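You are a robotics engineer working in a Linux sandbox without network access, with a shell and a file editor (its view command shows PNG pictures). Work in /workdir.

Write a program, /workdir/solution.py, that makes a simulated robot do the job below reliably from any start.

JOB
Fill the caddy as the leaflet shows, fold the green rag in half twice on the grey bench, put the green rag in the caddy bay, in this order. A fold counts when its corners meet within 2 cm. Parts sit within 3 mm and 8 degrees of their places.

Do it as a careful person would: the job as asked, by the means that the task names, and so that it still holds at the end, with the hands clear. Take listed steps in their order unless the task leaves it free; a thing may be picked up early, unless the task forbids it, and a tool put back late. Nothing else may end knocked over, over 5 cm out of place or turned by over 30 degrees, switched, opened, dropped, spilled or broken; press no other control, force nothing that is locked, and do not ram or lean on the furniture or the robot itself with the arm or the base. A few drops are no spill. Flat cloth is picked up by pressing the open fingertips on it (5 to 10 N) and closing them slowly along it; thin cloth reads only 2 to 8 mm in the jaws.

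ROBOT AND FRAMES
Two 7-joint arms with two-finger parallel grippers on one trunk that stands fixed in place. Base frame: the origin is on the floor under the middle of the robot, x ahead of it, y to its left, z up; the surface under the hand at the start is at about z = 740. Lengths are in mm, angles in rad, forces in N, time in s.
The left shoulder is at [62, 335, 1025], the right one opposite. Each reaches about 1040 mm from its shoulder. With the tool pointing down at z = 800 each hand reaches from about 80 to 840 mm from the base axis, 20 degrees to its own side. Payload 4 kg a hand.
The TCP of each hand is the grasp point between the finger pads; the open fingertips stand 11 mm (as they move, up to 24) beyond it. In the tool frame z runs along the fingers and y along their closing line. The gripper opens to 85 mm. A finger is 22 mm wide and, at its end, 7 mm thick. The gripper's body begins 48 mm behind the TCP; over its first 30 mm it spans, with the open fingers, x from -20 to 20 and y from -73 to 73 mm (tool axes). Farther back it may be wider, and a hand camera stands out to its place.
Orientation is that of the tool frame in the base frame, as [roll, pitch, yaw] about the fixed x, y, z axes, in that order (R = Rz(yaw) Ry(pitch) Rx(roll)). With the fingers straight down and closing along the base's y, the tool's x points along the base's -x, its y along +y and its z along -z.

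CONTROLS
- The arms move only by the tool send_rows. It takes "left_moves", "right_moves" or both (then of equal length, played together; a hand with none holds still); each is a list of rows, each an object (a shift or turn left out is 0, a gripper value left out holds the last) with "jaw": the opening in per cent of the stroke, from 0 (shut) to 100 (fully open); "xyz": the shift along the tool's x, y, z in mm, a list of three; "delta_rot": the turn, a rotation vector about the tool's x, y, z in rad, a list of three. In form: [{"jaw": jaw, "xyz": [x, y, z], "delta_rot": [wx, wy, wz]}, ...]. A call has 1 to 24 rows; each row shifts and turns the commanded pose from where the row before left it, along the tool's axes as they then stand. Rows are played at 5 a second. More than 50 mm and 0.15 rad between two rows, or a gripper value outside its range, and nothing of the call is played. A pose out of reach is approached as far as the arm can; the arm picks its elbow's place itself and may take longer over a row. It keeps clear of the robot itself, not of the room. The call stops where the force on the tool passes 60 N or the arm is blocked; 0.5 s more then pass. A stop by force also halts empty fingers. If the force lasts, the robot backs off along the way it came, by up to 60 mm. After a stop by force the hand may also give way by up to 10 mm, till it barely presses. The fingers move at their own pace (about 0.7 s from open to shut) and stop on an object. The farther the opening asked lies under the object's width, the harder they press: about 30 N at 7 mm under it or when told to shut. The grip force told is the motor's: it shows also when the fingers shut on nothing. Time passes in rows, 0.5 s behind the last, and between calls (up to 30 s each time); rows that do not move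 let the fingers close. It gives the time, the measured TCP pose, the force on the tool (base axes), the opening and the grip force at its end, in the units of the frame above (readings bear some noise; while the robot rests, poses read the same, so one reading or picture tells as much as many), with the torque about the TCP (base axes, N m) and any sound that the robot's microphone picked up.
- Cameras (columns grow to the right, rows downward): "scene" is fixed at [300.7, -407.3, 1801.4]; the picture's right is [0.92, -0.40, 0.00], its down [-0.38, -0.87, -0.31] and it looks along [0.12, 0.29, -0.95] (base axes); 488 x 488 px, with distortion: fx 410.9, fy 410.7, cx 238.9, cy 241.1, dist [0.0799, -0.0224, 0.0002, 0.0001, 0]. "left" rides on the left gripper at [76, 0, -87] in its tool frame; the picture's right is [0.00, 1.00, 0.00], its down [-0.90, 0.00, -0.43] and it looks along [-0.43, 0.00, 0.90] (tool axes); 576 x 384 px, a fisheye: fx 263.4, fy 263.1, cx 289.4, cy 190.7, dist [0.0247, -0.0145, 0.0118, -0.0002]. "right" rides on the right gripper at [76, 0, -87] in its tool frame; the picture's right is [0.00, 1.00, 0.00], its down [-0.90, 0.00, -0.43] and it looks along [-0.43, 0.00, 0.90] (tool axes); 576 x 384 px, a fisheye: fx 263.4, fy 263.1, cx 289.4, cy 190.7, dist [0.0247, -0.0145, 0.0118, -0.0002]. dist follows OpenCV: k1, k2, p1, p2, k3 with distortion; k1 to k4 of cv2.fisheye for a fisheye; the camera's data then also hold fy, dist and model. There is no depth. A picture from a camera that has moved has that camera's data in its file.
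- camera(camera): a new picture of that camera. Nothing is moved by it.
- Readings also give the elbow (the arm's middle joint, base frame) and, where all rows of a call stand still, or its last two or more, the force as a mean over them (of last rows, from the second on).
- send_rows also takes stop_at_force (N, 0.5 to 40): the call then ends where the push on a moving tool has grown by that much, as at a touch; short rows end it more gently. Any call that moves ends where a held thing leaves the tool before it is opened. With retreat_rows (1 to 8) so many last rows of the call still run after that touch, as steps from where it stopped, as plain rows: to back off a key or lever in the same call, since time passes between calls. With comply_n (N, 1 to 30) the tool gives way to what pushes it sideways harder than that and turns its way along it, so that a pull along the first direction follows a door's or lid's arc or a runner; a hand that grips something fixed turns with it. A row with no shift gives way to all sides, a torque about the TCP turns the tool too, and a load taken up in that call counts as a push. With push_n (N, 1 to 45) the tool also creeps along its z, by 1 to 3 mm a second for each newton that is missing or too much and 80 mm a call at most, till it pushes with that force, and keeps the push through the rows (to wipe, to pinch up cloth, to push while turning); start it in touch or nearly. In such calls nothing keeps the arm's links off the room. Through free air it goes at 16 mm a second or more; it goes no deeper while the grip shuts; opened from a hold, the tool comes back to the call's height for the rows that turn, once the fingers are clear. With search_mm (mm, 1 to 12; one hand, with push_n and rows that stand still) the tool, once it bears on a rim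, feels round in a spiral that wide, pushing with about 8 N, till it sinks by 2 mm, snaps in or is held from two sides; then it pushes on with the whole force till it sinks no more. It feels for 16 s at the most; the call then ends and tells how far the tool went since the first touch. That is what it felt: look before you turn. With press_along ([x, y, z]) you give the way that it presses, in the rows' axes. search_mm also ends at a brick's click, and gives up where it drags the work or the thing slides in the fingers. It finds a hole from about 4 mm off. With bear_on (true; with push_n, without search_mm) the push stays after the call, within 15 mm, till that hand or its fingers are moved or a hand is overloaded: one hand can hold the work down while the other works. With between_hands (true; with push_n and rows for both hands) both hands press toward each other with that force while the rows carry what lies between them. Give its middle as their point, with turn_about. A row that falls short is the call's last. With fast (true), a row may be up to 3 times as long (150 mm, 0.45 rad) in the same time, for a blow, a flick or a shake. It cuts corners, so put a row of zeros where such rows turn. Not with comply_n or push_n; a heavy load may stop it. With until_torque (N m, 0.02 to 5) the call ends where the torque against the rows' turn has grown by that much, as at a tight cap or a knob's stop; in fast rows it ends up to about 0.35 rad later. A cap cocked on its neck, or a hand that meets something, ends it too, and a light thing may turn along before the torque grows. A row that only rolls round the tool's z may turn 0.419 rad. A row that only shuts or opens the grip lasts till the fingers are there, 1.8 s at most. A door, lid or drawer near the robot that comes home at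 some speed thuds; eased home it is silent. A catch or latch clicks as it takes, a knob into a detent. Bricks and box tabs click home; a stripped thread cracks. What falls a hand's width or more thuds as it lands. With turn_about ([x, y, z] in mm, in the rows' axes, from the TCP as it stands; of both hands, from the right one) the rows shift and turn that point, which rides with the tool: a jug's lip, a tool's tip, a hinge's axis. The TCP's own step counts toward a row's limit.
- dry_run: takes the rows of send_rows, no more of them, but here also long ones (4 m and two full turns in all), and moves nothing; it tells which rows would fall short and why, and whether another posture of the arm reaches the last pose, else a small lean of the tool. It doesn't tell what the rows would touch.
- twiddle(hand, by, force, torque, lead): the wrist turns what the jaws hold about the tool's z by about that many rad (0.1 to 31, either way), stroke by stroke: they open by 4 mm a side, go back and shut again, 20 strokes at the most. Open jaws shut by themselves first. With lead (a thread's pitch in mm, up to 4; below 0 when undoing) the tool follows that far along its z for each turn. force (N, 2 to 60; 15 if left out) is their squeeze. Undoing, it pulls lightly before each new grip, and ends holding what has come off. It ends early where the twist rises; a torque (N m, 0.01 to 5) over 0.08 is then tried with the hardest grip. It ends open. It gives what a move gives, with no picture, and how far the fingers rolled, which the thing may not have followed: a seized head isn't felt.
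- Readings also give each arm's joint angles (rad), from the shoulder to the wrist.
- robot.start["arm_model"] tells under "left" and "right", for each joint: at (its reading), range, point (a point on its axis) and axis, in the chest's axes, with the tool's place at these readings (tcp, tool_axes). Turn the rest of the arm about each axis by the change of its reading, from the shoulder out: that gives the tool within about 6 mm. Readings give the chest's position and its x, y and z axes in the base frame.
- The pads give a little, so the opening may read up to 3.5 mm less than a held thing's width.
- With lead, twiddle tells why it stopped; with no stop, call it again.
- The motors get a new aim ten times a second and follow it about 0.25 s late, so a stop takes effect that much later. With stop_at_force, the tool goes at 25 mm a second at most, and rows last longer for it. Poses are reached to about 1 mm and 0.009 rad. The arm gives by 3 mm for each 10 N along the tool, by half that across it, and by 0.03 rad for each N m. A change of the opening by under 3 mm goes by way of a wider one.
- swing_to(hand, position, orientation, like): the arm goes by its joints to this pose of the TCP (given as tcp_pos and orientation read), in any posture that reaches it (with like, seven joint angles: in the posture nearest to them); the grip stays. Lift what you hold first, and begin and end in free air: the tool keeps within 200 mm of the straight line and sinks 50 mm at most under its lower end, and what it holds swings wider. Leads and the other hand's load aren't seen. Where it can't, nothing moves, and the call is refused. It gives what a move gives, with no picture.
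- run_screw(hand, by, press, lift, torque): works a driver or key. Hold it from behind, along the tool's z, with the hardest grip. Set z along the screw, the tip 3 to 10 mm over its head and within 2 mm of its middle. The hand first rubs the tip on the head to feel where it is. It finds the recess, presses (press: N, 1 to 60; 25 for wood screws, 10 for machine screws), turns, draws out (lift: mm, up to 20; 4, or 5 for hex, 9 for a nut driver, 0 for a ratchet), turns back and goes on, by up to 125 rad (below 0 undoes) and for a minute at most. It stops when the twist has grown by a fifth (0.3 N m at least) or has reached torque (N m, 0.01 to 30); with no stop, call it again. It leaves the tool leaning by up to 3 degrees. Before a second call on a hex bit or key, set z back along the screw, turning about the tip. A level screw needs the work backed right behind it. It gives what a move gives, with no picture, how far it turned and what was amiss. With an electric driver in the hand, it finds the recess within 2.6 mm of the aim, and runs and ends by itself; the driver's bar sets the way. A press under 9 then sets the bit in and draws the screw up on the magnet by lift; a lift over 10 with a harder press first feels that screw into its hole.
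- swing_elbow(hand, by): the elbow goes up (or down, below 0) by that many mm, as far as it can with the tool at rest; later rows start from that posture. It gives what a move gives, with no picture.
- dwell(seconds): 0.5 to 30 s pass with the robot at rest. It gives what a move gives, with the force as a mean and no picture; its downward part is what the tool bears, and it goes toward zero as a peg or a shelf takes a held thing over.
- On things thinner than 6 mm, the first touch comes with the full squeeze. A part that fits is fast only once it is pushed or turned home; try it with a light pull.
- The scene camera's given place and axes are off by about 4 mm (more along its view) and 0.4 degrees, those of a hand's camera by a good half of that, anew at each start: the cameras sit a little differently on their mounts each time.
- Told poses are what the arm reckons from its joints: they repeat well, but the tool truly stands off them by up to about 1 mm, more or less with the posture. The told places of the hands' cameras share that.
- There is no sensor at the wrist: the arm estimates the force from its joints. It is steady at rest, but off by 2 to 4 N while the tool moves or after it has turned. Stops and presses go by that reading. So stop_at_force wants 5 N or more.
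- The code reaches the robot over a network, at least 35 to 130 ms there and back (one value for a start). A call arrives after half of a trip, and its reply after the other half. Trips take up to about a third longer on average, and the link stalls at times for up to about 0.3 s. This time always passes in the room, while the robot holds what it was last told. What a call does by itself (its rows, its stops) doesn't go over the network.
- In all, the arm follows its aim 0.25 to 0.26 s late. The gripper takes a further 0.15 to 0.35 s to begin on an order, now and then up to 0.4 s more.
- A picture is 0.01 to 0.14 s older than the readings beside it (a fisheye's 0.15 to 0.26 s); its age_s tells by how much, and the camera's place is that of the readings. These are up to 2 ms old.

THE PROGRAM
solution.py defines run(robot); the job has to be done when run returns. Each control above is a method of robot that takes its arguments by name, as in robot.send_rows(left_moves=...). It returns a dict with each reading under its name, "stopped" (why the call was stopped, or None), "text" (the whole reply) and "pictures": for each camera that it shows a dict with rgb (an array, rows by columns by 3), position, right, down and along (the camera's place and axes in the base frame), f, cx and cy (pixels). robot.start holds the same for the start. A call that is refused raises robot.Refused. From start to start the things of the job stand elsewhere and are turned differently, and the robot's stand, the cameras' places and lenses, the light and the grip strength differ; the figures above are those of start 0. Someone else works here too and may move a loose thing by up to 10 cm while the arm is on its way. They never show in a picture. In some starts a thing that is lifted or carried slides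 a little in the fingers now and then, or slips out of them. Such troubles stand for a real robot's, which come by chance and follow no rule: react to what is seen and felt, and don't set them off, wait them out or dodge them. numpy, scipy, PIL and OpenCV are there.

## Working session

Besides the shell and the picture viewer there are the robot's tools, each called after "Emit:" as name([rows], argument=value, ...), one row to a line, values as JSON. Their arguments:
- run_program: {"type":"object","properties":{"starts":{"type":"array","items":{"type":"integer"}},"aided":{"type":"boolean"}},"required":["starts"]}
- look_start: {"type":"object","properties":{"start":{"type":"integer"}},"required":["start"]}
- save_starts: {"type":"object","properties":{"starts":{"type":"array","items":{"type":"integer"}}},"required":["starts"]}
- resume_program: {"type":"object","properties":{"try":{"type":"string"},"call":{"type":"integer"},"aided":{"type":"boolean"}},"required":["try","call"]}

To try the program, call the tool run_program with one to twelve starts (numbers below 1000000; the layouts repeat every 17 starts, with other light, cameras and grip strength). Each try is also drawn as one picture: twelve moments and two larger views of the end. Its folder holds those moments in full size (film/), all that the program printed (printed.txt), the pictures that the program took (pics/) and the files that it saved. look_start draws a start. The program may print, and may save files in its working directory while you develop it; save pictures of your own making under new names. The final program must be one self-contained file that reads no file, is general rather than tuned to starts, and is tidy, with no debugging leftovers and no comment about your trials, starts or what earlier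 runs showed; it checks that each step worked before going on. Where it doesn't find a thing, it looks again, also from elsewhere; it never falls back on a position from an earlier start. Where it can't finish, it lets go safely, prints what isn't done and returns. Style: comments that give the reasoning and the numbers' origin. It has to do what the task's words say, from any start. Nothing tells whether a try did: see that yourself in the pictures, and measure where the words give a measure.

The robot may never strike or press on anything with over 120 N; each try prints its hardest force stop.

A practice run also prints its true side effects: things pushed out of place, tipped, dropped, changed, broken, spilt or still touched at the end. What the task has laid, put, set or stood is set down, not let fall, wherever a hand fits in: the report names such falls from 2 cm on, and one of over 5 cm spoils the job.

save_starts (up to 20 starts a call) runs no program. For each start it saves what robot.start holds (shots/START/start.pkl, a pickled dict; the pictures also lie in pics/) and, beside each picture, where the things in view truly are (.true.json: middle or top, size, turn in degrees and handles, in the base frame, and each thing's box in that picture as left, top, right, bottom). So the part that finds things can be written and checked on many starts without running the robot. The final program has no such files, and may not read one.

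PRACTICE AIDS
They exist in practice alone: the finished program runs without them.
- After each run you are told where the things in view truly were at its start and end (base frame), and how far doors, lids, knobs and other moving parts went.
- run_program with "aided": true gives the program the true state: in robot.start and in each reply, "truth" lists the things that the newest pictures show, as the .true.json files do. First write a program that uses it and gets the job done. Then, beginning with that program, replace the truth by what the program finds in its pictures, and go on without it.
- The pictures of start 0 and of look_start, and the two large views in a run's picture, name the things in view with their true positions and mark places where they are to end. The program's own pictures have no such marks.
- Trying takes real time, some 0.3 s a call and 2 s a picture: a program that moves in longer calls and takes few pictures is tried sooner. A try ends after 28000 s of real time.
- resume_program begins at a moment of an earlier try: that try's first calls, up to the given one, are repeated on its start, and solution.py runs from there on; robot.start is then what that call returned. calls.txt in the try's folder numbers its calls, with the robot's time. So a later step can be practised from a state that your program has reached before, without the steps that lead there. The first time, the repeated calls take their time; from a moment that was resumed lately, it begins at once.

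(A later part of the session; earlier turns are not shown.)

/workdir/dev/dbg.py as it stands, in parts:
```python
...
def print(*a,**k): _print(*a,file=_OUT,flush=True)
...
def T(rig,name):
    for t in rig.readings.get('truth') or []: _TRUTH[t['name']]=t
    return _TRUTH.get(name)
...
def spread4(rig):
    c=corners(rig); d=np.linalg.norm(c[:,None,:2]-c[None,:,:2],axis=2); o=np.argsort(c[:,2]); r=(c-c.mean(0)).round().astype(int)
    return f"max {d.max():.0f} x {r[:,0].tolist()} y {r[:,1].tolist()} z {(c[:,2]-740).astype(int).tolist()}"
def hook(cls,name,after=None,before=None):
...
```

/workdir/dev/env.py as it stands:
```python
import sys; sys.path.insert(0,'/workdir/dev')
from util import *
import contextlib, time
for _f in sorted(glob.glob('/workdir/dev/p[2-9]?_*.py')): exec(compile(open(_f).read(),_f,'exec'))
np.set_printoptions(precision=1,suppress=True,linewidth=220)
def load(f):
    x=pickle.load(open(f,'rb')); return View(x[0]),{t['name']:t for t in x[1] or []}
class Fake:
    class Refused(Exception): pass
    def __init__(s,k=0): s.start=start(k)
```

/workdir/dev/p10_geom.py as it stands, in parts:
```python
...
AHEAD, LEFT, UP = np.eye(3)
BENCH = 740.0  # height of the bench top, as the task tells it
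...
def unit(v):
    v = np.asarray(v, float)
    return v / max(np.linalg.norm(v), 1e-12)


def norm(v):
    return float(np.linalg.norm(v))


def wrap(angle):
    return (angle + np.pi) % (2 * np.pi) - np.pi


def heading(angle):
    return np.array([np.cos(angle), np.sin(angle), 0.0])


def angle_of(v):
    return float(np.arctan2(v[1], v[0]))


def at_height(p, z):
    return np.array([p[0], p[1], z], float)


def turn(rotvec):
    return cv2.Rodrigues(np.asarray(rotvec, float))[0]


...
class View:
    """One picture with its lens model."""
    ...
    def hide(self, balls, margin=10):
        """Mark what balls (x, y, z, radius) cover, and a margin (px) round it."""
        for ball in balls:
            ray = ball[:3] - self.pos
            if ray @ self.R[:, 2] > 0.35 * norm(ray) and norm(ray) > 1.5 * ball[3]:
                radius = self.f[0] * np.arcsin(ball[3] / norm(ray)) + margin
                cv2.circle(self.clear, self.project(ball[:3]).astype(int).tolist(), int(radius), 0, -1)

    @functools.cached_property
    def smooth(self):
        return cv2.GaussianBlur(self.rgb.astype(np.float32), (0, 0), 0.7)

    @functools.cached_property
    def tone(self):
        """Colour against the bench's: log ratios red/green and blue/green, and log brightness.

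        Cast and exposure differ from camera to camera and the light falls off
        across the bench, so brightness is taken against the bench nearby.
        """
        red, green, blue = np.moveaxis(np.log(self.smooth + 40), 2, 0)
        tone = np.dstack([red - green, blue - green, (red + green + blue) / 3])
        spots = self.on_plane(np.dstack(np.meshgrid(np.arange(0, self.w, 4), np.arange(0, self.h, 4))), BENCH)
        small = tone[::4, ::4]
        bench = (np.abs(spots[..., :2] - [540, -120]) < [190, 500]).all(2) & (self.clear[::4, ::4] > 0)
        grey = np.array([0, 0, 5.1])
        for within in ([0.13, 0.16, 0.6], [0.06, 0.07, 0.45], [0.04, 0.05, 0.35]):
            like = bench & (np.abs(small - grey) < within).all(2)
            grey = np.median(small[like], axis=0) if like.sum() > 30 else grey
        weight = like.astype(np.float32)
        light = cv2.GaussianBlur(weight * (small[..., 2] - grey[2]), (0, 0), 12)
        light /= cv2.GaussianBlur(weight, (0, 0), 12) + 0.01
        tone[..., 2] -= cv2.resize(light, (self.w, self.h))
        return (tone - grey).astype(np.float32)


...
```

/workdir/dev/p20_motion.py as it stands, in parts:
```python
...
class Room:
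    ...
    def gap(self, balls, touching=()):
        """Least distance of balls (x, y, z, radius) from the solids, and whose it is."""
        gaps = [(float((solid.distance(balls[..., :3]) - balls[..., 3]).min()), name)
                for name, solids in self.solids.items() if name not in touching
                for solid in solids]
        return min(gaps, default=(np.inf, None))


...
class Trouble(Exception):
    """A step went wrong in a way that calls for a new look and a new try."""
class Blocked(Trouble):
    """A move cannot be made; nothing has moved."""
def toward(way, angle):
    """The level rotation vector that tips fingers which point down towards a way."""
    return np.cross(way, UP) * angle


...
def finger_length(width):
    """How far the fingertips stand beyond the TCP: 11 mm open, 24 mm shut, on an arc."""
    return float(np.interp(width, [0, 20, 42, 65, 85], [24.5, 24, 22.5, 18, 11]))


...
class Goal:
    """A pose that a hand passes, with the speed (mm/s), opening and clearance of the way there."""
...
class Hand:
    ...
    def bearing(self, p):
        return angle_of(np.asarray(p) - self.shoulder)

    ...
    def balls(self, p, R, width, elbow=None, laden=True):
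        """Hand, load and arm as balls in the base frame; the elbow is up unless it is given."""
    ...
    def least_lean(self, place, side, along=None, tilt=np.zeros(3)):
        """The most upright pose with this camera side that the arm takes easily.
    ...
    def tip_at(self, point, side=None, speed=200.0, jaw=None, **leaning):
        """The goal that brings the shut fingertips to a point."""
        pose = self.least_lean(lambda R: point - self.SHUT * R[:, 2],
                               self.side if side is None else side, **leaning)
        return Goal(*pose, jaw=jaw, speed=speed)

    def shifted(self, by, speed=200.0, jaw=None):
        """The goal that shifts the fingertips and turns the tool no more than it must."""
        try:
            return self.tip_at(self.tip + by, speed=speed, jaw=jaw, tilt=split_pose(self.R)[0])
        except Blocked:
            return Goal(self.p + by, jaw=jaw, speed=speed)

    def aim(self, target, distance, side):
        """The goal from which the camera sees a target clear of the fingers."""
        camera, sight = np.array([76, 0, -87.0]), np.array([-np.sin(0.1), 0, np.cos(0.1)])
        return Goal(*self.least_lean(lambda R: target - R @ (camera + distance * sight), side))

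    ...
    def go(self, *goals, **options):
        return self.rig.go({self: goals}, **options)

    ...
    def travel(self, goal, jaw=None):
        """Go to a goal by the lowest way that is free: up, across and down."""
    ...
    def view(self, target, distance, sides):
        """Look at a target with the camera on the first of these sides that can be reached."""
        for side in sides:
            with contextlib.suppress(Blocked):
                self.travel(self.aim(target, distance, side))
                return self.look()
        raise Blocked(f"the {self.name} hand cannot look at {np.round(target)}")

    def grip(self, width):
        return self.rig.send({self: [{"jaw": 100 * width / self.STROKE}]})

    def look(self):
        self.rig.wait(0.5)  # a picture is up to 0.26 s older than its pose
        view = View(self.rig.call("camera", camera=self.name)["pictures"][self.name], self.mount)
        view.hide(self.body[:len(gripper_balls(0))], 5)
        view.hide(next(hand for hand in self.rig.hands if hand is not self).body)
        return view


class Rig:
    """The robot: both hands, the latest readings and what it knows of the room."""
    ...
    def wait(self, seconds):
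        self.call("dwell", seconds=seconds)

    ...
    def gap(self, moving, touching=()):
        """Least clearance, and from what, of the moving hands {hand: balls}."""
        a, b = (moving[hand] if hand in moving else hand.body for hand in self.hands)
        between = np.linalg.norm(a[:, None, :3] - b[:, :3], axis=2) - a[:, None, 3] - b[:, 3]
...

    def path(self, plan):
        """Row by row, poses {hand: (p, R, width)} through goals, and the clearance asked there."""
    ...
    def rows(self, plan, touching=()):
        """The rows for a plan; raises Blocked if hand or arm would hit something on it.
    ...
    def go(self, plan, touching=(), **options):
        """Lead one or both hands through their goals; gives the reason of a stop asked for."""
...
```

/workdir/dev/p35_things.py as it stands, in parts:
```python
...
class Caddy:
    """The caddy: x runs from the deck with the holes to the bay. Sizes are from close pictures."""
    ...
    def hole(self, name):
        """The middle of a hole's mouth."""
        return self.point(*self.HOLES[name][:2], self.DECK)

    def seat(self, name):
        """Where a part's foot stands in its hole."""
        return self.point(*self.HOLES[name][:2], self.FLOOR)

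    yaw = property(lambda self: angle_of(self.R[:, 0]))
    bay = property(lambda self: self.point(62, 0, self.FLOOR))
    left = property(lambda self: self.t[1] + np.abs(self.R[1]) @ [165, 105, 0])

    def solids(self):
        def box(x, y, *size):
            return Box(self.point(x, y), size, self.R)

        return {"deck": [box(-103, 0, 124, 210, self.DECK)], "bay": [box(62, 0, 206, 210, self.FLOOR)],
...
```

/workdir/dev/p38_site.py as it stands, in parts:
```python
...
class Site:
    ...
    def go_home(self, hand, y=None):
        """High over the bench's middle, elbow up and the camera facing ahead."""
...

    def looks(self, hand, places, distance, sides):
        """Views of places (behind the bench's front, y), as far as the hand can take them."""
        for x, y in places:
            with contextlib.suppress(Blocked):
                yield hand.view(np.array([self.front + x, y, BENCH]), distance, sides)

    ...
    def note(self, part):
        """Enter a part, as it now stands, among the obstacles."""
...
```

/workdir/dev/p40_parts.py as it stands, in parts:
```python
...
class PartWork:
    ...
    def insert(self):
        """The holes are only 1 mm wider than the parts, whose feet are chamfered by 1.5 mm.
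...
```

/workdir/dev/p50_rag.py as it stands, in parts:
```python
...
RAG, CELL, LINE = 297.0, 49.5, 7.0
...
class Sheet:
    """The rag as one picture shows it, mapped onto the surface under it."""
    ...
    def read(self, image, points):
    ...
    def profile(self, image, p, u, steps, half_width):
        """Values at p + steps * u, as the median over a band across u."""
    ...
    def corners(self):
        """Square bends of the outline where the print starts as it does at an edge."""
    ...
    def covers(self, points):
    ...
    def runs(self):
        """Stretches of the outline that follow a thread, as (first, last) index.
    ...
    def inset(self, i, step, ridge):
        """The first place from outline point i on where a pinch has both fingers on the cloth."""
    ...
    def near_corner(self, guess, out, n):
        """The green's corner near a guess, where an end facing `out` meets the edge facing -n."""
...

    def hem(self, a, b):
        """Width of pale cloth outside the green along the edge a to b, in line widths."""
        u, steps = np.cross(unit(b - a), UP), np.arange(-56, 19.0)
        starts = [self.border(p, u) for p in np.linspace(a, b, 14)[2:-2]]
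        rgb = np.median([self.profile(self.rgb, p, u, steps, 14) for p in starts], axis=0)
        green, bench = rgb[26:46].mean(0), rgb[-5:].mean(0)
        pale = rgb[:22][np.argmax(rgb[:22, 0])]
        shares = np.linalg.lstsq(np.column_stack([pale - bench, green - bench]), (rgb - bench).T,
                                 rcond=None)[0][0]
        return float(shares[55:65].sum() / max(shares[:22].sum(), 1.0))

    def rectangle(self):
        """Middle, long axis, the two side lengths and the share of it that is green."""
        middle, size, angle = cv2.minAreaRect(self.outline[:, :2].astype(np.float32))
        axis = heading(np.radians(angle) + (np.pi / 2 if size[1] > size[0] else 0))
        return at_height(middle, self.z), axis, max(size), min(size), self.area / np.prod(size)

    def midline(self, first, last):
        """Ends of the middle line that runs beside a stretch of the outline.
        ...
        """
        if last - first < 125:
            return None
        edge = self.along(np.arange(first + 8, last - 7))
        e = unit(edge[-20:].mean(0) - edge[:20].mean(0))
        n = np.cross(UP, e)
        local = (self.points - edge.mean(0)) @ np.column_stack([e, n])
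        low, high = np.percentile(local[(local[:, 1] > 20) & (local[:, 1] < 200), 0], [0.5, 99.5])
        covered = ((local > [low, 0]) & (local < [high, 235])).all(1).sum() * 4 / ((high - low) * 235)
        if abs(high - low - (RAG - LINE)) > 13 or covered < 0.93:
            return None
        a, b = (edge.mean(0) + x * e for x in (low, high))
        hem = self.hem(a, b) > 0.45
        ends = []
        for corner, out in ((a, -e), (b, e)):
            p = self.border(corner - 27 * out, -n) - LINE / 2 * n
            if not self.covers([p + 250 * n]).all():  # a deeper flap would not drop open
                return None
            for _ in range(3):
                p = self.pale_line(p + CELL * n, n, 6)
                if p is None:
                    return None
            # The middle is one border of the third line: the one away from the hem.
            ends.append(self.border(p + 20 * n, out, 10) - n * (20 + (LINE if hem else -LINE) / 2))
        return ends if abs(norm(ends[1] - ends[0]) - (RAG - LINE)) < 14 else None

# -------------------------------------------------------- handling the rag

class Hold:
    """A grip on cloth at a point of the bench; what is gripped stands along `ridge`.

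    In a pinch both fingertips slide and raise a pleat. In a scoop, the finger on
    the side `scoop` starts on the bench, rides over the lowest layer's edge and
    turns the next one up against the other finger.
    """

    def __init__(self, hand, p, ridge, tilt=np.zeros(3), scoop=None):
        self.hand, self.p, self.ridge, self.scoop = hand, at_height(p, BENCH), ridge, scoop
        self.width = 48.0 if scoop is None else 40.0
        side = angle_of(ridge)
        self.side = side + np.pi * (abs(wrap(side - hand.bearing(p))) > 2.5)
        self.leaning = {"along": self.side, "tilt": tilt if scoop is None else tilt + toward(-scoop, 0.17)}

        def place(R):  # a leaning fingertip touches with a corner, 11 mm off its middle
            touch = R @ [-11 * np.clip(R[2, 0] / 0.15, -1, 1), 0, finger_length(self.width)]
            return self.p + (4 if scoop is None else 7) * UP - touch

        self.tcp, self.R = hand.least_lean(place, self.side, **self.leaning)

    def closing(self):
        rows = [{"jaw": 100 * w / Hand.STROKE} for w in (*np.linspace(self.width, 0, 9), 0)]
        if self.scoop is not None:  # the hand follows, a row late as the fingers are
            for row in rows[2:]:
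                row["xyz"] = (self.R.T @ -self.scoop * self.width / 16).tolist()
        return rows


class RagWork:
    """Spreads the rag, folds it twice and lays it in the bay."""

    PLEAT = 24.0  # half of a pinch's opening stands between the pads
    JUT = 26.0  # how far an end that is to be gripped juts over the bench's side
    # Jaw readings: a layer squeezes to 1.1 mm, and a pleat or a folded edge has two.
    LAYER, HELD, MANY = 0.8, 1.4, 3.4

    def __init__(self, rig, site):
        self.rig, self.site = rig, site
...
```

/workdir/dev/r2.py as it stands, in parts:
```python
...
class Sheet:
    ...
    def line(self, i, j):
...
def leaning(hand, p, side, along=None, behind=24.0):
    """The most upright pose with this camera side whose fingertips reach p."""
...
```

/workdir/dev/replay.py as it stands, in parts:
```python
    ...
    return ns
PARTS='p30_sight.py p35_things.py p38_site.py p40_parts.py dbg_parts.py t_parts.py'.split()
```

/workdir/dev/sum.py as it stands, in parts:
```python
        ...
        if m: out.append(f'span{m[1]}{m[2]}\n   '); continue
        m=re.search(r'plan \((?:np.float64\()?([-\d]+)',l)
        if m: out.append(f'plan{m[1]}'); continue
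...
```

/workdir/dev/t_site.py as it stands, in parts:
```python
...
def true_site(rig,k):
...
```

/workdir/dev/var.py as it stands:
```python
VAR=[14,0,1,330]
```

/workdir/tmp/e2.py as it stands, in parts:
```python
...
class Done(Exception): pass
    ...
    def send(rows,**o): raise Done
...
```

View /workdir/tmp/a.png

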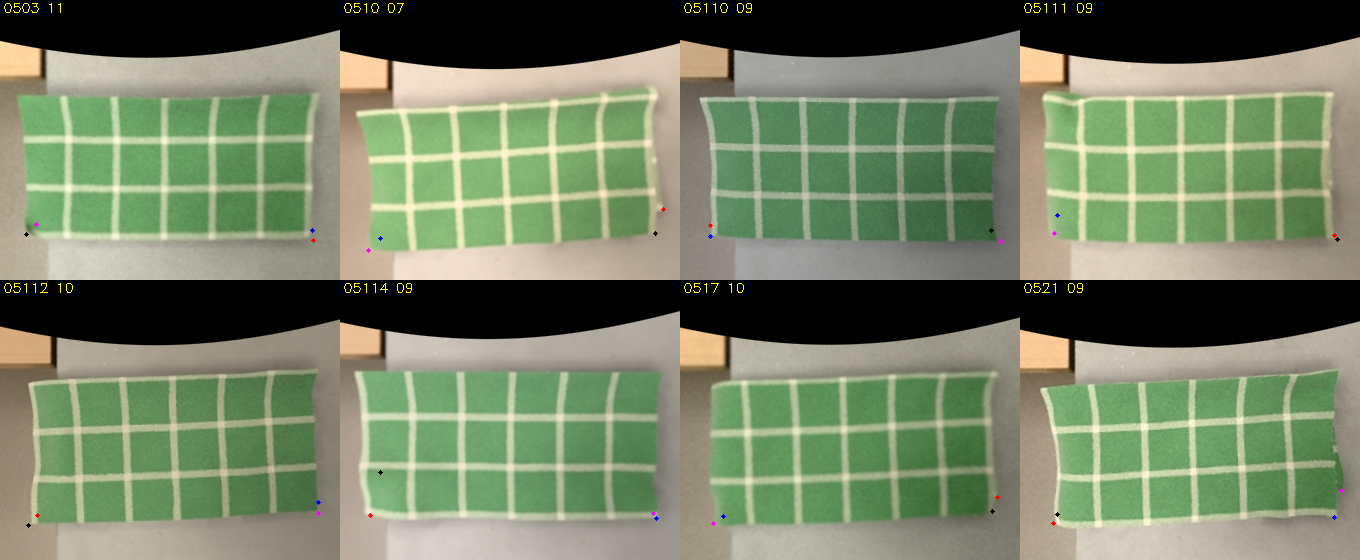

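```bash
cd /workdir/dev; cp p50_rag.py old/p50_rag_v5.py; python3 - <<'E'
s=open('p50_rag.py').read()
head=s[:s.index('# -------------------------------------------------------- handling the rag')]
def sub(t,a,b):
    assert t.count(a)==1,a
    return t.replace(a,b)
head=sub(head,'''        covered = ((local > [low, 0]) & (local < [high, 235])).all(1).sum() * 4 / ((high - low) * 235)
        if abs(high - low - (RAG - LINE)) > 13 or covered < 0.93:
            return None
        a, b = (edge.mean(0) + x * e for x in (low, high))
        hem = self.hem(a, b) > 0.45
''','''        covered = ((local > [low, 0]) & (local < [high, 220])).all(1).sum() * 4 / ((high - low) * 220)
        if abs(high - low - (RAG - LINE)) > 13 or covered < 0.93:
            return None
        a, b = (edge.mean(0) + x * e for x in (low, high))
        hem = self.hemmed(a, b)
''')
head=sub(head,"[p + 250 * n]","[p + 235 * n]")
a=head.index('    def hem(self, a, b):'); b=head.index('    def rectangle(self):')
head=head[:a]+'''    @functools.cached_property
    def colours(self):
        """The print's pale and its green."""
        rgb = self.read(self.rgb, self.points)
        return np.array([np.median(rgb[rgb[:, 0] >= np.percentile(rgb[:, 0], 90)], axis=0),
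                         np.median(rgb, axis=0)])

    def rim(self, p, u):
        """Where the cloth ends on the way u from p: a pale hem may lie outside the green."""
        border, steps = self.border(p, u, 12), np.arange(0, 20, 0.5)
        rgb = self.profile(self.rgb, border, u, steps, 12)
        ground = rgb[-8:].mean(0)
        cloth = np.linalg.lstsq((self.colours - ground).T, (rgb - ground).T, rcond=None)[0].sum(0)
        return border + steps[np.argmax(cloth < 0.5)] * u

    def hemmed(self, a, b):
        """Whether the edge that runs anticlockwise from a to b ends in a pale hem."""
        out = np.cross(unit(b - a), UP)
        widths = [(self.rim(p, out) - self.border(p, out, 12)) @ out for p in np.linspace(a, b, 14)[2:-2]]
        return np.percentile(widths, 60) > LINE / 2

    def breadth(self, p, u):
        """How broad the folded cloth is along u through p, a point midway."""
        return float((self.rim(p + RAG / 4 * u, u) - self.rim(p - RAG / 4 * u, -u)) @ u)

'''+head[b:]
body='''# -------------------------------------------------------- handling the rag

class Hold:
    """A pinch at a point: the fingertips slide and raise a pleat along `ridge`."""

    WIDTH = 48.0

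    def __init__(self, hand, p, ridge, tilt=np.zeros(3)):
        self.hand, self.p = hand, p
        side = angle_of(ridge)
        self.side = side + np.pi * (abs(wrap(side - hand.bearing(p))) > 2.5)
        self.leaning = {"along": self.side, "tilt": tilt}

        def place(R):  # a leaning fingertip touches with a corner, 11 mm off its middle
            return p + 4 * UP - R @ [-11 * np.clip(R[2, 0] / 0.15, -1, 1), 0, finger_length(self.WIDTH)]

        self.down = Goal(*hand.least_lean(place, self.side, **self.leaning), speed=60)

    def approach(self, height):
        return [self.hand.tip_at(self.p + height * UP, self.side, jaw=self.WIDTH, tilt=self.leaning["tilt"]),
                self.hand.tip_at(self.p + 30 * UP, self.side, **self.leaning), self.down]


class RagWork:
    """Spreads the rag, folds it twice and lays it in the bay."""

    PLEAT = 24.0  # half of a pinch's opening stands between the pads
    JUT = 26.0  # how far an end that is to be gripped juts over the bench's side
    # Jaw readings: a layer squeezes to 1.1 mm, and a pleat or a folded edge has two.
    HELD, SINGLE = 1.4, 2.7
    GROUND = ("bench", "bay", "next table")

    def __init__(self, rig, site):
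        self.rig, self.site = rig, site
        self.left, self.right = rig.hands
        self.rounds = 0  # counts the tries, so that each differs from the last

    # The free part of the bench: left of the caddy, and not too near the left shoulder.
    near = property(lambda self: max(self.site.front + 35, 330))
    low = property(lambda self: self.site.caddy.left)
    high = property(lambda self: self.site.left)
    mid = property(lambda self: min(self.low + 235, (self.low + self.high) / 2 + 5))

    # -- moves

    def look_down(self, hand, x, y, distance, side=0.0, z=BENCH + 2):
        goal = hand.aim(np.array([x, y, BENCH]), distance, side)
        try:
            hand.go(hand.shifted(UP * max(900 - hand.tip[2], 0), jaw=60), goal)
        except Blocked:
            hand.travel(goal, jaw=60)
        return Sheet(hand.look(), z)

    def make_room(self, room):
        """The right hand waits high up, so far right of the caddy's left end."""
        right = self.right
        aside = right.tip_at(np.array([self.near + 60, max(self.low - room, -520), 1050]), 0.6, jaw=60)
        if norm(right.p - aside.p) > 20:
            try:
                right.go(right.shifted(UP * max(930 - right.tip[2], 0) - 20 * LEFT), aside)
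            except Blocked:
                self.site.retreat()
                right.travel(aside)

    def see(self, x, y, distance, room=170, z=BENCH + 2):
        self.make_room(room)
        return self.look_down(self.left, x, y, distance, z=z)

    def holds(self, choice):
        """Holds for (hand, place, ridge, tilt), on the bench or in the bay; raises Blocked if unfit."""
        holds = []
        for hand, p, *way in choice:
            on_table = p[0] > self.site.front + 275 and p[1] < self.high + 150
            if p[0] < self.site.front + 25 or (p[1] > self.high - 25 and not on_table):
                raise Blocked("there is no bench under the fingers")
            holds.append(Hold(hand, at_height(p, BENCH + Caddy.FLOOR * self.site.caddy.covers(p)), *way))
        return holds

    def approach(self, holds):
        height = 220 if max(hold.hand.tip[2] for hold in holds) > BENCH + 120 else 45
        return self.rig.rows({hold.hand: hold.approach(height) for hold in holds}, self.GROUND)

    def pinch(self, holds, push):
        """Close on the cloth and lift it a little."""
        rig, hands = self.rig, [hold.hand for hold in holds]
        stopped = rig.send(self.approach(holds))
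        if stopped:
            raise Trouble(stopped)
        closing = [{"jaw": 100 * width / Hand.STROKE} for width in (*np.linspace(Hold.WIDTH, 0, 9), 0)]
        rig.send(dict.fromkeys(hands, closing[:1] * 3), push_n=push)
        rig.send(dict.fromkeys(hands, closing), push_n=push)
        rig.send(rig.rows({hand: [hand.shifted(18 * UP, 70)] for hand in hands}, list(self.site.solids)))
        rig.send(dict.fromkeys(hands, [{"jaw": 0}]))

    def take(self, choices):
        """Pinch at the first choice that the hands can reach; tells whether there was one.

        A miss is tried again with more push, within the 5 to 10 N that the task tells.
        """
        for choice in choices:
            with contextlib.suppress(Blocked):
                holds = self.holds(choice)
                self.approach(holds)
                break
        else:
            return False
        self.pinch(holds, 6.5)
        for hold, push in itertools.product(holds, (8, 9.5)):
            if hold.hand.width < self.HELD:
                hold.hand.grip(Hold.WIDTH)
                self.pinch([hold], push)
        if min(hold.hand.width for hold in holds) < self.HELD:
            raise Trouble("the fingers missed the cloth")
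        return True

    def let_go(self, *hands, sweep=2 * UP, width=32):
        """Open and rise; a sweep first tips a standing crease over."""
        self.rig.send({hand: [{"jaw": 100 * width / Hand.STROKE}] for hand in hands})
        self.rig.go({hand: [hand.shifted(sweep, 80), hand.shifted(sweep + 70 * UP)] for hand in hands},
                    touching=self.GROUND)

    def slip_off(self, hand):
        """Open a little and draw a slanted hand back from under the cloth."""
        hand.grip(13)
        back = -40 * hand.R[:, 2]
        hand.go(hand.shifted(back, 50), hand.shifted(back + 60 * UP), touching=self.GROUND)

    @staticmethod
    def apart(span):
        """The lean that keeps the hands' bodies clear of each other at a span."""
        return float(np.interp(span, [90, 200], [0.36, 0.0]))

    def across(self, a, b):
        """The choice, if any, of pinches for both hands at two points with the pleats on their line.

        The left arm can reach over the right one, but not the other way round.
        """
        a, b = sorted((a, b), key=lambda p: -p @ heading(1.0))
        e, lean = unit(a - b), self.apart(norm(a - b))
        if e @ heading(1.0) > 0.2 and norm(a - b) > 90:
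            yield (self.left, a, e, toward(-e, lean)), (self.right, b, e, toward(e, lean))

    def abreast(self, span, *places, left_at=None):
        """Both hands, `span` apart across the robot, through (x, height, speed).

        From where they stand they wheel round their middle, so the span is kept.
        """
        left, right = self.left, self.right
        y = max(self.mid, self.low + 50 + span / 2) if left_at is None else left_at - span / 2
        stops = [(np.array([x, y, BENCH + z]), np.pi / 2, speed) for x, z, speed in places]
        middle, angle = (left.tip + right.tip) / 2, angle_of(left.tip - right.tip)
        for t in np.linspace(1, 0, int(abs(angle - np.pi / 2) / 0.4) + 2)[1:-1]:
            stops.insert(0, (middle + t * (stops[-len(places)][0] - middle),
                             angle + t * (np.pi / 2 - angle), places[0][2]))
        self.rig.go({hand: [hand.tip_at(p + way * span / 2 * heading(side), side, speed,
                                        tilt=toward(-way * heading(side), self.apart(span)))
                            for p, side, speed in stops]
                     for hand, way in ((left, 1), (right, -1))}, touching=self.GROUND)

    def lay_out(self, hang=245.0, end=None, way=1, left_at=None):
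        """Lift what both hands hold, draw it taut and lay it down trailing, ahead (1) or back (-1).

        The hands end at x = `end`. At first they go on much faster than down:
        that drags the lower edge flat, whose corners would else be rolled under.
        """
        rig, left, right = self.rig, self.left, self.right
        end = self.near + 275 if end is None else end
        start, span = end - way * (hang + 62), max(norm(left.tip - right.tip) - 10, 88)
        rig.go({hand: [hand.shifted(70 * UP, 150)] for hand in rig.hands}, touching=self.GROUND)
        self.abreast(span, (start + 45 * way, hang + 55, 180))
        pull = [{"xyz": (left.R.T @ LEFT * 10).tolist()}] * int((430 - span) / 10 + 1)
        taut = rig.send({left: pull}, stop_at_force=5.5)
        span = max(norm(left.tip - right.tip) - 7, 88)
        if not taut or min(left.width, right.width) < 0.6:
            raise Trouble("the rag slipped")
        self.abreast(span, (start, hang + 30, 150), left_at=left_at)
        rig.wait(1.0)
        self.abreast(span, (start, hang + 12, 120), (start + 90 * way, hang - 25, 120), (end, 13, 120),
                     left_at=left_at)

    def recover(self, trouble):
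        """Set down whatever the hands hold, on the free part of the bench, and lift them clear."""
        print(f"trying again: {trouble}")
        left, right = self.left, self.right
        aloft = [hand for hand in (right, left) if 0.5 < hand.width < 15 and hand.tip[2] > BENCH + 40]
        if len(aloft) == 2:
            with contextlib.suppress(Trouble):
                self.abreast(max(norm(left.tip - right.tip) - 10, 88), (self.near + 230, 20, 150))
                aloft = []
        for hand in self.rig.hands:
            if hand not in aloft[-1:]:
                hand.grip(36)
        for hand in aloft[-1:]:
            with contextlib.suppress(Trouble):
                self.site.retreat(but=hand)
                down = np.array([self.near + 200, self.mid, BENCH + 30])
                hand.travel(hand.tip_at(down + [-120, 0, 300], hand.bearing(down)))
                hand.go(hand.tip_at(down, speed=150))
            hand.grip(36)
        self.site.retreat()

    # -- spreading

    def ends(self, sheet):
        """Choices for one pinch of the left hand: corners first, then ends, then anywhere."""
        turns = 2.4 * (self.rounds + np.arange(8))  # the golden angle spreads them evenly
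        ends = [(c.p, unit(c.ahead + c.back)) for c in sheet.corners()][self.rounds % 3:]
        for p, inward in ends + [sheet.end(heading(angle)) for angle in turns]:
            yield [(self.left, p + 32 * inward, -inward)]
        for p, angle in zip(np.random.default_rng(self.rounds).permutation(sheet.points), np.arange(60)):
            yield [(self.left, p, heading(angle))]

    def draw_out(self, choices):
        """Hang the rag from the left hand and lay it down trailing.

        Gives the place and the way from which it was drawn; the hand still holds.
        """
        left = self.left
        if not self.take(choices):
            raise Trouble("the hand finds no place to take the rag")
        # The rag hangs up to 390 mm long; on a narrow bench it is laid askew.
        side = np.arcsin(np.clip((self.high - self.low - 90) / 400, 0.55, 0.97))
        way, first = heading(side), np.array([self.near + 30, self.low + 45, BENCH])
        over = np.array([self.near + 110, self.mid, 960])
        if left.tip[1] < self.low + 20:  # it must not be dragged through the caddy
            over[2] = BENCH + 420
            lift = [left.shifted(60 * UP, 100), left.tip_at(at_height(left.tip, over[2]))]
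        else:
            lift = [left.shifted(30 * UP + 30 * unit(over - left.tip), 100)]
        left.go(*lift, left.tip_at(over), left.tip_at(first + 70 * way + 405 * UP, side),
                left.tip_at(first + 395 * UP, side, 100), touching=self.GROUND)
        self.rig.wait(0.8)
        left.go(left.tip_at(first + 400 * way + 25 * UP, speed=150))
        return first, way

    def beside_tip(self, sheet, way):
        """Choices for the right hand near the trailing corner, those well off the diagonal first."""
        tip, inward = sheet.end(-way)
        aside = np.cross(inward, UP)
        for (deep, wide), sign, turned in itertools.product(
                ((85, 45), (72, 36), (60, 25), (45, 12), (32, 0)), (1, -1), (0, -0.5, 0.5)):
            p = tip + deep * inward + sign * wide * aside
            ridge = heading(angle_of(way) + turned)
            if not wide or sheet.covers(p + np.outer([-30, 30], np.cross(UP, ridge))).all():
                yield [(self.right, p, ridge)]

    def open_up(self, sheet):
        """Get two neighbouring corners into the hands and lay the rag down from them.

        Whatever hangs lowest is a corner, and it trails last when the rag is laid
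        down. So hanging it from anywhere yields a corner for the left hand. Hung
        taut between that and a place beside the opposite corner, the rag makes two
        flaps of unequal length; the longer one's tip is a neighbouring corner.
        """
        left, right = self.left, self.right
        first, way = self.draw_out(self.ends(sheet))
        if self.rounds == 1 or left.width > self.SINGLE or not sheet.corners():
            self.let_go(left)
            sheet = self.look_down(left, *(first + 170 * way)[:2], 480)
            tip, inward = sheet.end(-way)
            ends = [[(left, tip + 32 * inward, turn(UP * angle) @ -inward)] for angle in (0, 0.6, -0.6, np.pi)]
            first, way = self.draw_out(itertools.chain(ends, self.ends(sheet)))
        if self.take(self.beside_tip(self.look_down(right, *(first + 130 * way)[:2], 380, 0.6), way)):
            self.lay_out()
            self.let_go(right)
            tip, inward = self.look_down(right, self.near + 110, right.tip[1] + 50, 340, 0.6).end(-AHEAD)
            edge = unit((left.tip - tip) * [1, 1, 0])
            place = tip + 22 * edge + 30 * np.cross(edge, UP) * np.sign(np.cross(edge, UP) @ inward)
            if self.take([(right, place, heading(angle_of(edge) + turned), toward(edge, lean))]
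                         for lean in (0, 0.3) for turned in (0, 0.4, -0.4)):
                self.lay_out()
        self.let_go(*[hand for hand in self.rig.hands if hand.width < 20])

    def edge_holds(self, sheet):
        """Choices of pinches at both ends of a straight edge that faces the robot."""
        for first, last in sorted(sheet.runs(), key=lambda run: run[0] - run[1]):
            e = unit(sheet.along(last) - sheet.along(first))
            a, b = sheet.inset(first, 1, e), sheet.inset(last, -1, e)
            if e[1] < -0.6 and last - first > 85 and a is not None and b is not None:
                yield from self.across(a, b)

    def middle_holds(self, sheet):
        """Choices of pinches at both ends of a middle line, if the cloth is flat."""
        for ends in filter(None, (sheet.midline(*run) for run in sheet.runs())):
            a, b = sorted(ends, key=lambda p: p @ heading(1.0))
            # The half that lands first is dragged, and so falls short; it is given that much more.
            e, shift = unit(b - a), SHIFT * np.cross(unit(b - a), UP)
            yield from self.across(a + 20 * e + shift, b - 20 * e + shift)

    def spread(self, tries=0):
        """Work the rag flat, till the hands hold its middle line.

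        Once it is open, so many `tries` are spent on hanging it from the edge
        that has trailed: each lets the folds along the other edge drop out.
        """
        while True:
            sheet = self.see(self.near + 155, self.mid, 510)
            if self.take(self.middle_holds(sheet)):
                return
            tries -= 1
            if tries >= 0 and self.take(self.edge_holds(sheet)):
                self.lay_out()
                self.let_go(self.left, self.right)
            else:
                self.rounds += 1
                self.open_up(sheet)
                tries = 4

    # -- folding

    def fold_once(self):
        """Lift the flat cloth by its middle line: the halves hang side by side.

        It is laid down towards the robot, so that the far half, which may still
        have had a flap, comes to lie on top and in view.
        """
        self.lay_out(RAG / 2 - self.PLEAT, max(self.site.front + 60, 275), -1, self.high + 5)
        self.let_go(self.left, self.right, sweep=2 * UP - 40 * AHEAD, width=26)

    def half(self):
        """The once-folded rag: sheet, middle, and the way along the crease."""
        sheet = self.see(self.site.front + 140, self.high - 100, 300, room=600)
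        middle, axis, long, short, filled = sheet.rectangle()
        if not (RAG - 20 < long < RAG + 10 and RAG / 2 - 16 < short < RAG / 2 + 11 and filled > 0.87):
            raise Trouble(f"the first fold came out {long:.0f} by {short:.0f} mm")
        return sheet, middle, axis * np.sign(axis[1])

    def take_overhang(self, edge, out):
        """Grip the cloth that juts over the bench at `edge`, one finger from below.

        On the bench a fingertip rides over the lowest layer; here it gets under all.
        """
        left, side, width = self.left, angle_of(np.cross(out, UP)), 80.0
        jut = edge[1] - self.high

        def goal(y, z, width, speed):  # for the tip of the lower pad
            pad = at_height(edge, BENCH + z) + (y - jut) * out
            pose = left.least_lean(lambda R: pad - R @ [0, -width / 2, finger_length(width)], side,
                                   along=side, tilt=toward(-out, 0.9))
            return Goal(*pose, jaw=width, speed=speed)

        under = -0.8 * jut - 16  # the slanted pad then passes beneath the cloth's edge
        left.go(goal(jut + 22, 170, width, 200), goal(jut + 22, 30, width, 200),
                goal(jut + 22, under, width, 100))
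        left.go(goal(11, under, width, 50), goal(6, 2, width, 50),
                *[goal(5, 2, w, 50) for w in np.linspace(width, 0, 11)[1:]], touching=["bench"])
        left.grip(0)
        if left.width < self.HELD:
            raise Trouble("the fingers missed the rag's end")

    def rolled(self, point, way, roll, side, speed=90):
        """The goal for the left fingertips at a point, with the wrist tipped along a way."""
        return self.left.tip_at(point, side, speed, along=side, tilt=toward(-way, roll))

    def fold_again(self):
        """Carry the half's left end over onto the right one.

        It is first drawn out so far that the new crease comes to jut over the
        bench's side: only there can all four layers be gripped as they lie.
        """
        left = self.left
        sheet, middle, e = self.half()
        n = np.cross(UP, e)  # from the free edges to the crease
        free, taken = (sheet.near_corner(middle + way * RAG / 2 * e - RAG / 4 * n, way * e, n) for way in (-1, 1))
        # The pale hem lies outside the green that was measured, at one end or the other.
        hem = LINE * sheet.hemmed(free + 115 * n, free + 5 * n)
        self.take_overhang(taken + 62 * n, e)
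        side, across, length = left.side, (left.tip - taken) @ n, (left.tip - free) @ e + hem
        origin = at_height(left.tip + e * (self.high - left.tip[1]) / e[1], BENCH)

        def at(y, z, roll, speed=90):
            return self.rolled(origin + y * e + z * UP, e, roll, side, speed)

        left.go(at(15, 35, 0.7), at(100, 95, 0.3), at(60, 108, 0.1), at(self.JUT + 10, 110, 0.0),
                touching=["bench"])
        guess = origin + (self.JUT - RAG / 2) * e - across * n
        free = Sheet(left.look()).near_corner(guess, -e, n)
        origin = at_height(free, BENCH) + across * n + (RAG - length - hem) * e
        left.go(at(88, 98, -0.3), at(38, 62, -0.8), at(6, 36, -0.9), at(-LAST, 19, -0.9), touching=["bench"])
        self.slip_off(left)

    def quarter(self, sheet):
        """Middle and axis of the twice-folded rag.

        Corners that miss each other by 2 cm widen its outline by half of that.
        """
        middle, axis, long, short, filled = sheet.rectangle()
        breadths = [sheet.breadth(middle + x * np.cross(UP, u), u)
                    for u in (axis, np.cross(UP, axis)) for x in (-CELL, CELL)]
        self.breadths = breadths
        if not (short > RAG / 2 - 20 and long < RAG / 2 + 14 and filled > 0.86):
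            raise Trouble(f"the folded rag measures {long:.0f} by {short:.0f} mm")
        return middle, axis

    # -- stowing

    def bay_goals(self, hang):
        """The way down behind the bay's wall, over it and across the bay, the rag trailing."""
        caddy = self.site.caddy
        ways = sorted((heading(caddy.yaw + k * np.pi / 2) for k in (1, -1)), key=lambda u: -u @ heading(0.4))
        stops = [(-125, hang + 45), (-125, hang + 12), (-85, hang + 5), (-40, hang - 22), (15, 48),
                 (hang - RAG / 4 - 14, 15)]
        for way in ways:
            with contextlib.suppress(Blocked):
                side = angle_of(way) - np.pi / 2
                goals = [self.rolled(caddy.bay + x * way + z * UP, way, 0.0, side) for x, z in stops]
                if min(self.rig.gap({self.left: self.left.balls(goal.p, goal.R, 32, laden=False)}, ["bay"])[0]
                       for goal in goals) > 3:
                    return way, goals
        raise Trouble("the hand does not fit into the bay")

    def stow(self):
        """Take the folded rag by its last crease and lay it in the bay."""
        left = self.left
        sheet = self.see(self.site.front + 130, self.high - 50, 280, room=600, z=BENCH + 5)
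        middle, axis = self.quarter(sheet)
        out = max((axis, -axis, np.cross(UP, axis), np.cross(axis, UP)), key=lambda u: u[1])
        self.take_overhang(sheet.border(middle + RAG / 4 * out, out, 40), out)
        hang = (left.tip - sheet.border(middle - RAG / 4 * out, -out, 40)) @ out
        left.go(self.rolled(left.tip + 55 * UP, out, 0.6, left.side),
                left.tip_at(left.tip + 170 * UP - 50 * out), left.tip_at(left.tip + 300 * UP - 120 * out),
                touching=["bench"])
        way, goals = self.bay_goals(hang)
        left.load = np.array([(x, 0, Hand.SHUT + hang - 22, 22) for x in range(-60, 61, 30)], float)
        try:
            left.travel(goals[0])
        finally:
            left.load = np.empty((0, 4))
        self.rig.wait(1.0)
        left.go(*goals[1:], touching=["bay"])
        self.let_go(left, sweep=36 * way + 24 * UP)

    def check_stowed(self):
        caddy = self.site.caddy
        sheet = Sheet(self.left.view(caddy.bay, 270, (0.0, -0.7, 0.7)), caddy.bay[2] + 5)
        if not caddy.covers(sheet.outline, 4).all():
            raise Trouble("the rag is not all in the bay")
        self.quarter(sheet)
'''
open('p50_rag.py','w').write(head+body)
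t=open('p35_things.py').read()
t=sub(t,'''    yaw = property(lambda self: angle_of(self.R[:, 0]))''','''    def covers(self, points, margin=0.0):
        """Whether points lie over the bay, which is 192 by 196 mm inside."""
        return (np.abs((points - self.bay) @ self.R)[..., :2] < np.add([96, 98], margin)).all(-1)

    yaw = property(lambda self: angle_of(self.R[:, 0]))''')
open('p35_things.py','w').write(t)
t=open('p38_site.py').read()
t=sub(t,'''    def looks(self, hand, places''','''    def retreat(self, but=None):
        """Bring the hands home from wherever they are; what blocks them is left in short steps."""
        hands = [hand for hand in reversed(self.rig.hands) if hand is not but]
        for _ in range(8):
            for hand in [hand for hand in hands if hand.tip[2] > BENCH + 40]:
                with contextlib.suppress(Trouble):
                    self.go_home(hand)
                    hands.remove(hand)
            if not hands:
                return
            for hand in hands:
                other = next(other for other in self.rig.hands if other is not hand)
                away, back = unit((hand.p - other.p) * [1, 1, 0]), -hand.R[:, 2]
                for way in (back + away / 3, UP, UP + away, away, unit(hand.shoulder - hand.p)):
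                    with contextlib.suppress(Trouble):
                        hand.go(hand.shifted(50 * unit(way), 120), touching=["bench", "bay"])
                        break

    def looks(self, hand, places''')
open('p38_site.py','w').write(t)
E
cat > dbg_rag.py <<'E'
def _take(s,r,holds,push):
    c=corners(s.rig); out=[]
    for h in holds:
        w=h.hand.width
        d=np.linalg.norm(c-h.hand.tip,axis=1); out.append(f"{h.hand.name[0].upper()} w{w} c{d.argmin()}@{d.min():.0f}")
    note(s.rig,'pinch',push,*out)
hook(RagWork,'pinch',_take)
hook(RagWork,'lay_out',lambda s,r,*a,**k: note(s.rig,f'laid span {norm(s.left.tip-s.right.tip):.0f} open {T(s.rig,"green rag")["lies_open"]}',s.left.width,s.right.width))
hook(RagWork,'open_up',before=lambda s,*a: note(s.rig,'OPEN'))
def _half(s,r):
    c=corners(s.rig); o=np.argsort(c[:,1]); out=[]
    under=s.__dict__.get('_near')
    for i,j in (o[:2],o[2:]):
        if under is not None and i in under: i,j=j,i
        out.append((c[i]-c[j])[:2].astype(int).tolist())
    s._order=o
    note(s.rig,'HALF top-bottom',out,'z',(c[:,2]-740).astype(int).tolist(),np.round(r[0].rectangle()[2:],2))
hook(RagWork,'half',_half)
def _once(s):
    ends=[s.right.tip,s.left.tip]; e=unit((ends[1]-ends[0])*[1,1,0]); n=np.cross(e,UP)
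    c=corners(s.rig); o=np.argsort(c@n)[:2]; s._near=list(o)
    note(s.rig,'FOLD1',round(angle_of(e),1),[round(float((ends[np.argmin([norm(p-c[i]) for p in ends])]-c[i])@n)) for i in np.argsort(c@n)])
hook(RagWork,'fold_once',before=_once)
def _f2(s):
    c=corners(s.rig); o=s.__dict__.get('_order',np.arange(4))
    return f"fixed-moved {(c[o[:2]].mean(0)-c[o[2:]].mean(0)).round().astype(int).tolist()} "+spread4(s.rig)
hook(RagWork,'slip_off',lambda s,r,h,*a: note(s.rig,'off',_f2(s)),lambda s,h,*a: note(s.rig,'held',h.width,_f2(s)))
hook(RagWork,'quarter',lambda s,r,sh: note(s.rig,'QUARTER',np.round(sh.rectangle()[2:],2),np.round(s.breadths).astype(int).tolist(),_f2(s)))
hook(RagWork,'bay_goals',lambda s,r,h: note(s.rig,'BAY',round(h),s.left.width))
def _stowed(s,r):
    t=T(s.rig,'green rag'); note(s.rig,'STOWED',spread4(s.rig),'centre',np.array(t['centre'])-s.site.caddy.bay,t.get('size'),t['lies_open'])
hook(RagWork,'stow',_stowed)
LAST,BROLL,SHIFT=VAR[:3]
E
cat > t_rag.py <<'E'
class Enough(Exception): pass
def layout(rig):
    c=T(rig,'paint caddy')
    if c is None: rig.right.look(); c=T(rig,'paint caddy')
    return int(np.argmin([abs(l[2]-c['centre'][0])+abs(l[3]-c['centre'][1])+abs(l[4]-c['yaw']) for l in _LAY]))
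def run(robot):
    rig=Rig(robot)
    try:
        k=layout(rig); site=true_site(rig,k); site.filled=[]
        for h in rig.hands: site.go_home(h)
        w=RagWork(rig,site); note(rig,'layout',k)
        def late(s,x,y,d,**k):
            if rig.readings['clock']>VAR[3] and d>400: raise Enough
        hook(RagWork,'see',before=late)
        for attempt in range(12):
            try:
                w.spread(2*(attempt>0)); w.fold_once(); w.fold_again(); w.stow(); w.check_stowed(); note(rig,'END',spread4(rig)); break
            except Trouble as e: w.recover(e)
    except Trouble as e: note(rig,'TROUBLE',e)
    except Enough: note(rig,'TIME')
    except Exception: print(_tb.format_exc()[-900:])
E
cat > ../tmp/hem.py <<'E'
import sys; sys.path.insert(0,'/workdir/dev')
from env import *
for run,k in [('050_start3',11),('051_start0',7),('051_start10',9),('051_start11',9),('051_start12',10),('051_start14',9),('051_start7',10),('052_start1',9),('052_start5',9)]:
    for kk in (k,k-1):
        f=sorted(glob.glob(f'/workdir/runs/{run}/v*.pkl'))[kk-1]; pic,tr,rd=pickle.load(open(f,'rb')); s=Sheet(View(pic,rd['mount'])); c=np.array({x['name']:x for x in tr}['green rag']['own_corners'])
        def w(a,b):
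            out=np.cross(unit(b-a),UP); return np.percentile([(s.rim(p,out)-s.border(p,out,12))@out for p in np.linspace(a,b,14)[2:-2]],60).round(1)
        if kk==k:
            m,e,*_=s.rectangle(); e=e*np.sign(e[1]); n=np.cross(UP,e); free=s.near_corner(m-RAG/2*e-RAG/4*n,-e,n); print(run,'right end',w(free+115*n,free+5*n),end=' ')
        else:
            print('runs',[(w(s.along(a),s.along(b)),round(angle_of(s.along(b)-s.along(a)),1),bool(s.midline(a,b))) for a,b in s.runs() if b-a>100])
E
cd ..; OMP_NUM_THREADS=1 python3 tmp/hem.py | sed 's/np.float64//g'; cd dev; ./var.sh "[5,0,6,500]" p30_sight.py p35_things.py p38_site.py p50_rag.py dbg_rag.py t_site.py t_rag.py
```

```text
050_start3 right end 6.2 runs [((7.5), -0.0, False), ((2.7), -3.1, False), ((8.7), -1.6, True), ((1.2), 1.6, False)]
051_start0 right end 7.2 runs [((7.7), -0.0, False), ((2.5), -1.6, True), ((1.0), 1.6, False), ((3.0), -3.1, False)]
051_start10 right end 0.0 runs [((1.5), -1.5, True), ((1.0), 0.1, False), ((8.0), -3.0, False), ((0.5), 1.6, False)]
051_start11 right end 6.3 runs [((3.0), -3.1, False), ((1.5), 1.6, False), ((2.0), -1.5, True), ((7.0), 0.0, False)]
051_start12 right end 0.0 runs [((0.0), 1.6, False), ((8.2), -3.1, False), ((0.5), -0.0, False), ((1.9), -1.5, True)]
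051_start14 right end 0.0 runs [((8.7), -3.1, False), ((0.0), 1.6, False), ((1.0), 0.0, False), ((8.2), -1.6, True)]
051_start7 right end 5.1 runs [((3.7), -3.1, False), ((7.9), -0.0, False), ((2.5), -1.5, True), ((1.2), 1.6, False)]
052_start1 right end 0.0 runs [((1.0), 0.0, False), ((8.0), 3.1, False), ((3.0), -1.6, False), ((0.7), 1.6, True)]
052_start5 right end 0.0 runs [((8.2), -1.8, True), ((1.4), 1.4, False), ((8.5), 2.9, False), ((1.2), -0.2, False)]
```

```bash
cd /workdir/dev; export OMP_NUM_THREADS=1; sed -i 's/return np.percentile(widths, 60) > LINE \/ 2/return np.percentile(widths, 60) > 0.6 * LINE/' p50_rag.py; ./var.sh "[5,0,6,330]" p30_sight.py p35_things.py p38_site.py p50_rag.py dbg_rag.py t_site.py t_rag.py
(timeout 250 python3 fake.py 10 051_start10/v008 051_start10/v009 051_start10/v010 051_start10/v011 051_start10/v012 | cut -c1-170 | head -30) ; timeout 250 python3 fake.py 3 051_start3/v001 051_start3/v002 051_start3/v003 051_start3/v004 051_start3/v005 | cut -c1-150 | head -30
```

```text
[4 v0 t=13] layout 10
[13 v1 t=27] pinch 6.5 L w2.6 c0@79 R w2.6 c3@71
[13 v1 t=27] FOLD1 1.7 [152, 151, -67, -72]
[19 v1 t=39] laid span 244 open 0.87 2.6 2.6
[25 v2 t=50] HALF top-bottom [[9, 5], [7, 6]] z [-13, -1, 8, 1] [295.4 143.    0.9]
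[32 v3 t=66] held 2.6 fixed-moved [-10, -165, -132] max 173 x [9, 1, -10, -1] y [87, 78, -85, -80] z [140, 132, 8, 1]
[34 v3 t=68] off fixed-moved [-10, -165, -132] max 173 x [9, 1, -10, -1] y [87, 78, -85, -80] z [140, 132, 8, 1]
[37 v4 t=71] QUARTER [152.  144.7   0.9] [150, 143, 151, 152] fixed-moved [2, 6, -8] max 12 x [-1, -1, -2, 5] y [-4, -2, 1, 6] z [15, 3, 1, 1]
[41 v4 t=83] BAY 123 2.6
[46 v4 t=93] STOWED max 12 x [-1, -1, -2, 5] y [-4, -2, 1, 6] z [15, 3, 1, 1] centre [-76.8 623.9  -1. ] None 0.27
[49 v5 t=97] QUARTER [148.3 145.3   1. ] [150, 153, 146, 145] fixed-moved [0, 0, 6] max 11 x [-4, 5, 4, -4] y [-2, 2, 4, -4] z [8, 9, 10, 20]
[49 v5 t=97] END max 11 x [-4, 5, 4, -4] y [-2, 2, 4, -4] z [8, 9, 10, 20]

[5 v0 t=14] layout 3
[9 v1 t=17] OPEN
[14 v1 t=26] pinch 6.5 L w2.6 c2@42
[28 v2 t=54] pinch 6.5 L w2.6 c0@38
[40 v3 t=79] pinch 6.5 R w2.6 c3@38
[46 v3 t=93] laid span 233 open 0.44 2.6 2.6
[56 v4 t=106] pinch 6.5 R w2.6 c1@33
[62 v4 t=121] laid span 201 open 0.45 2.6 2.6
[68 v5 t=130] OPEN
[74 v5 t=141] pinch 6.5 L w2.6 c2@44
[86 v6 t=167] pinch 6.5 R w2.6 c2@44
[92 v6 t=179] laid span 327 open 0.33 2.6 2.6
[103 v8 t=192] OPEN
[108 v8 t=200] pinch 6.5 L w2.6 c0@43
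[120 v9 t=224] pinch 6.5 R w2.6 c2@44
[126 v9 t=236] laid span 327 open 0.33 2.6 2.6
[137 v11 t=249] OPEN
[142 v11 t=258] pinch 6.5 L w2.6 c0@55
[154 v12 t=280] pinch 6.5 R w2.6 c2@44
[160 v12 t=293] laid span 327 open 0.33 2.6 2.6
[171 v14 t=306] OPEN
[176 v14 t=315] pinch 6.5 L w2.6 c2@61
[188 v15 t=340] pinch 6.5 R w2.6 c2@44
[194 v15 t=352] laid span 327 open 0.33 2.6 2.6
[201 v16 t=359] TIME
```

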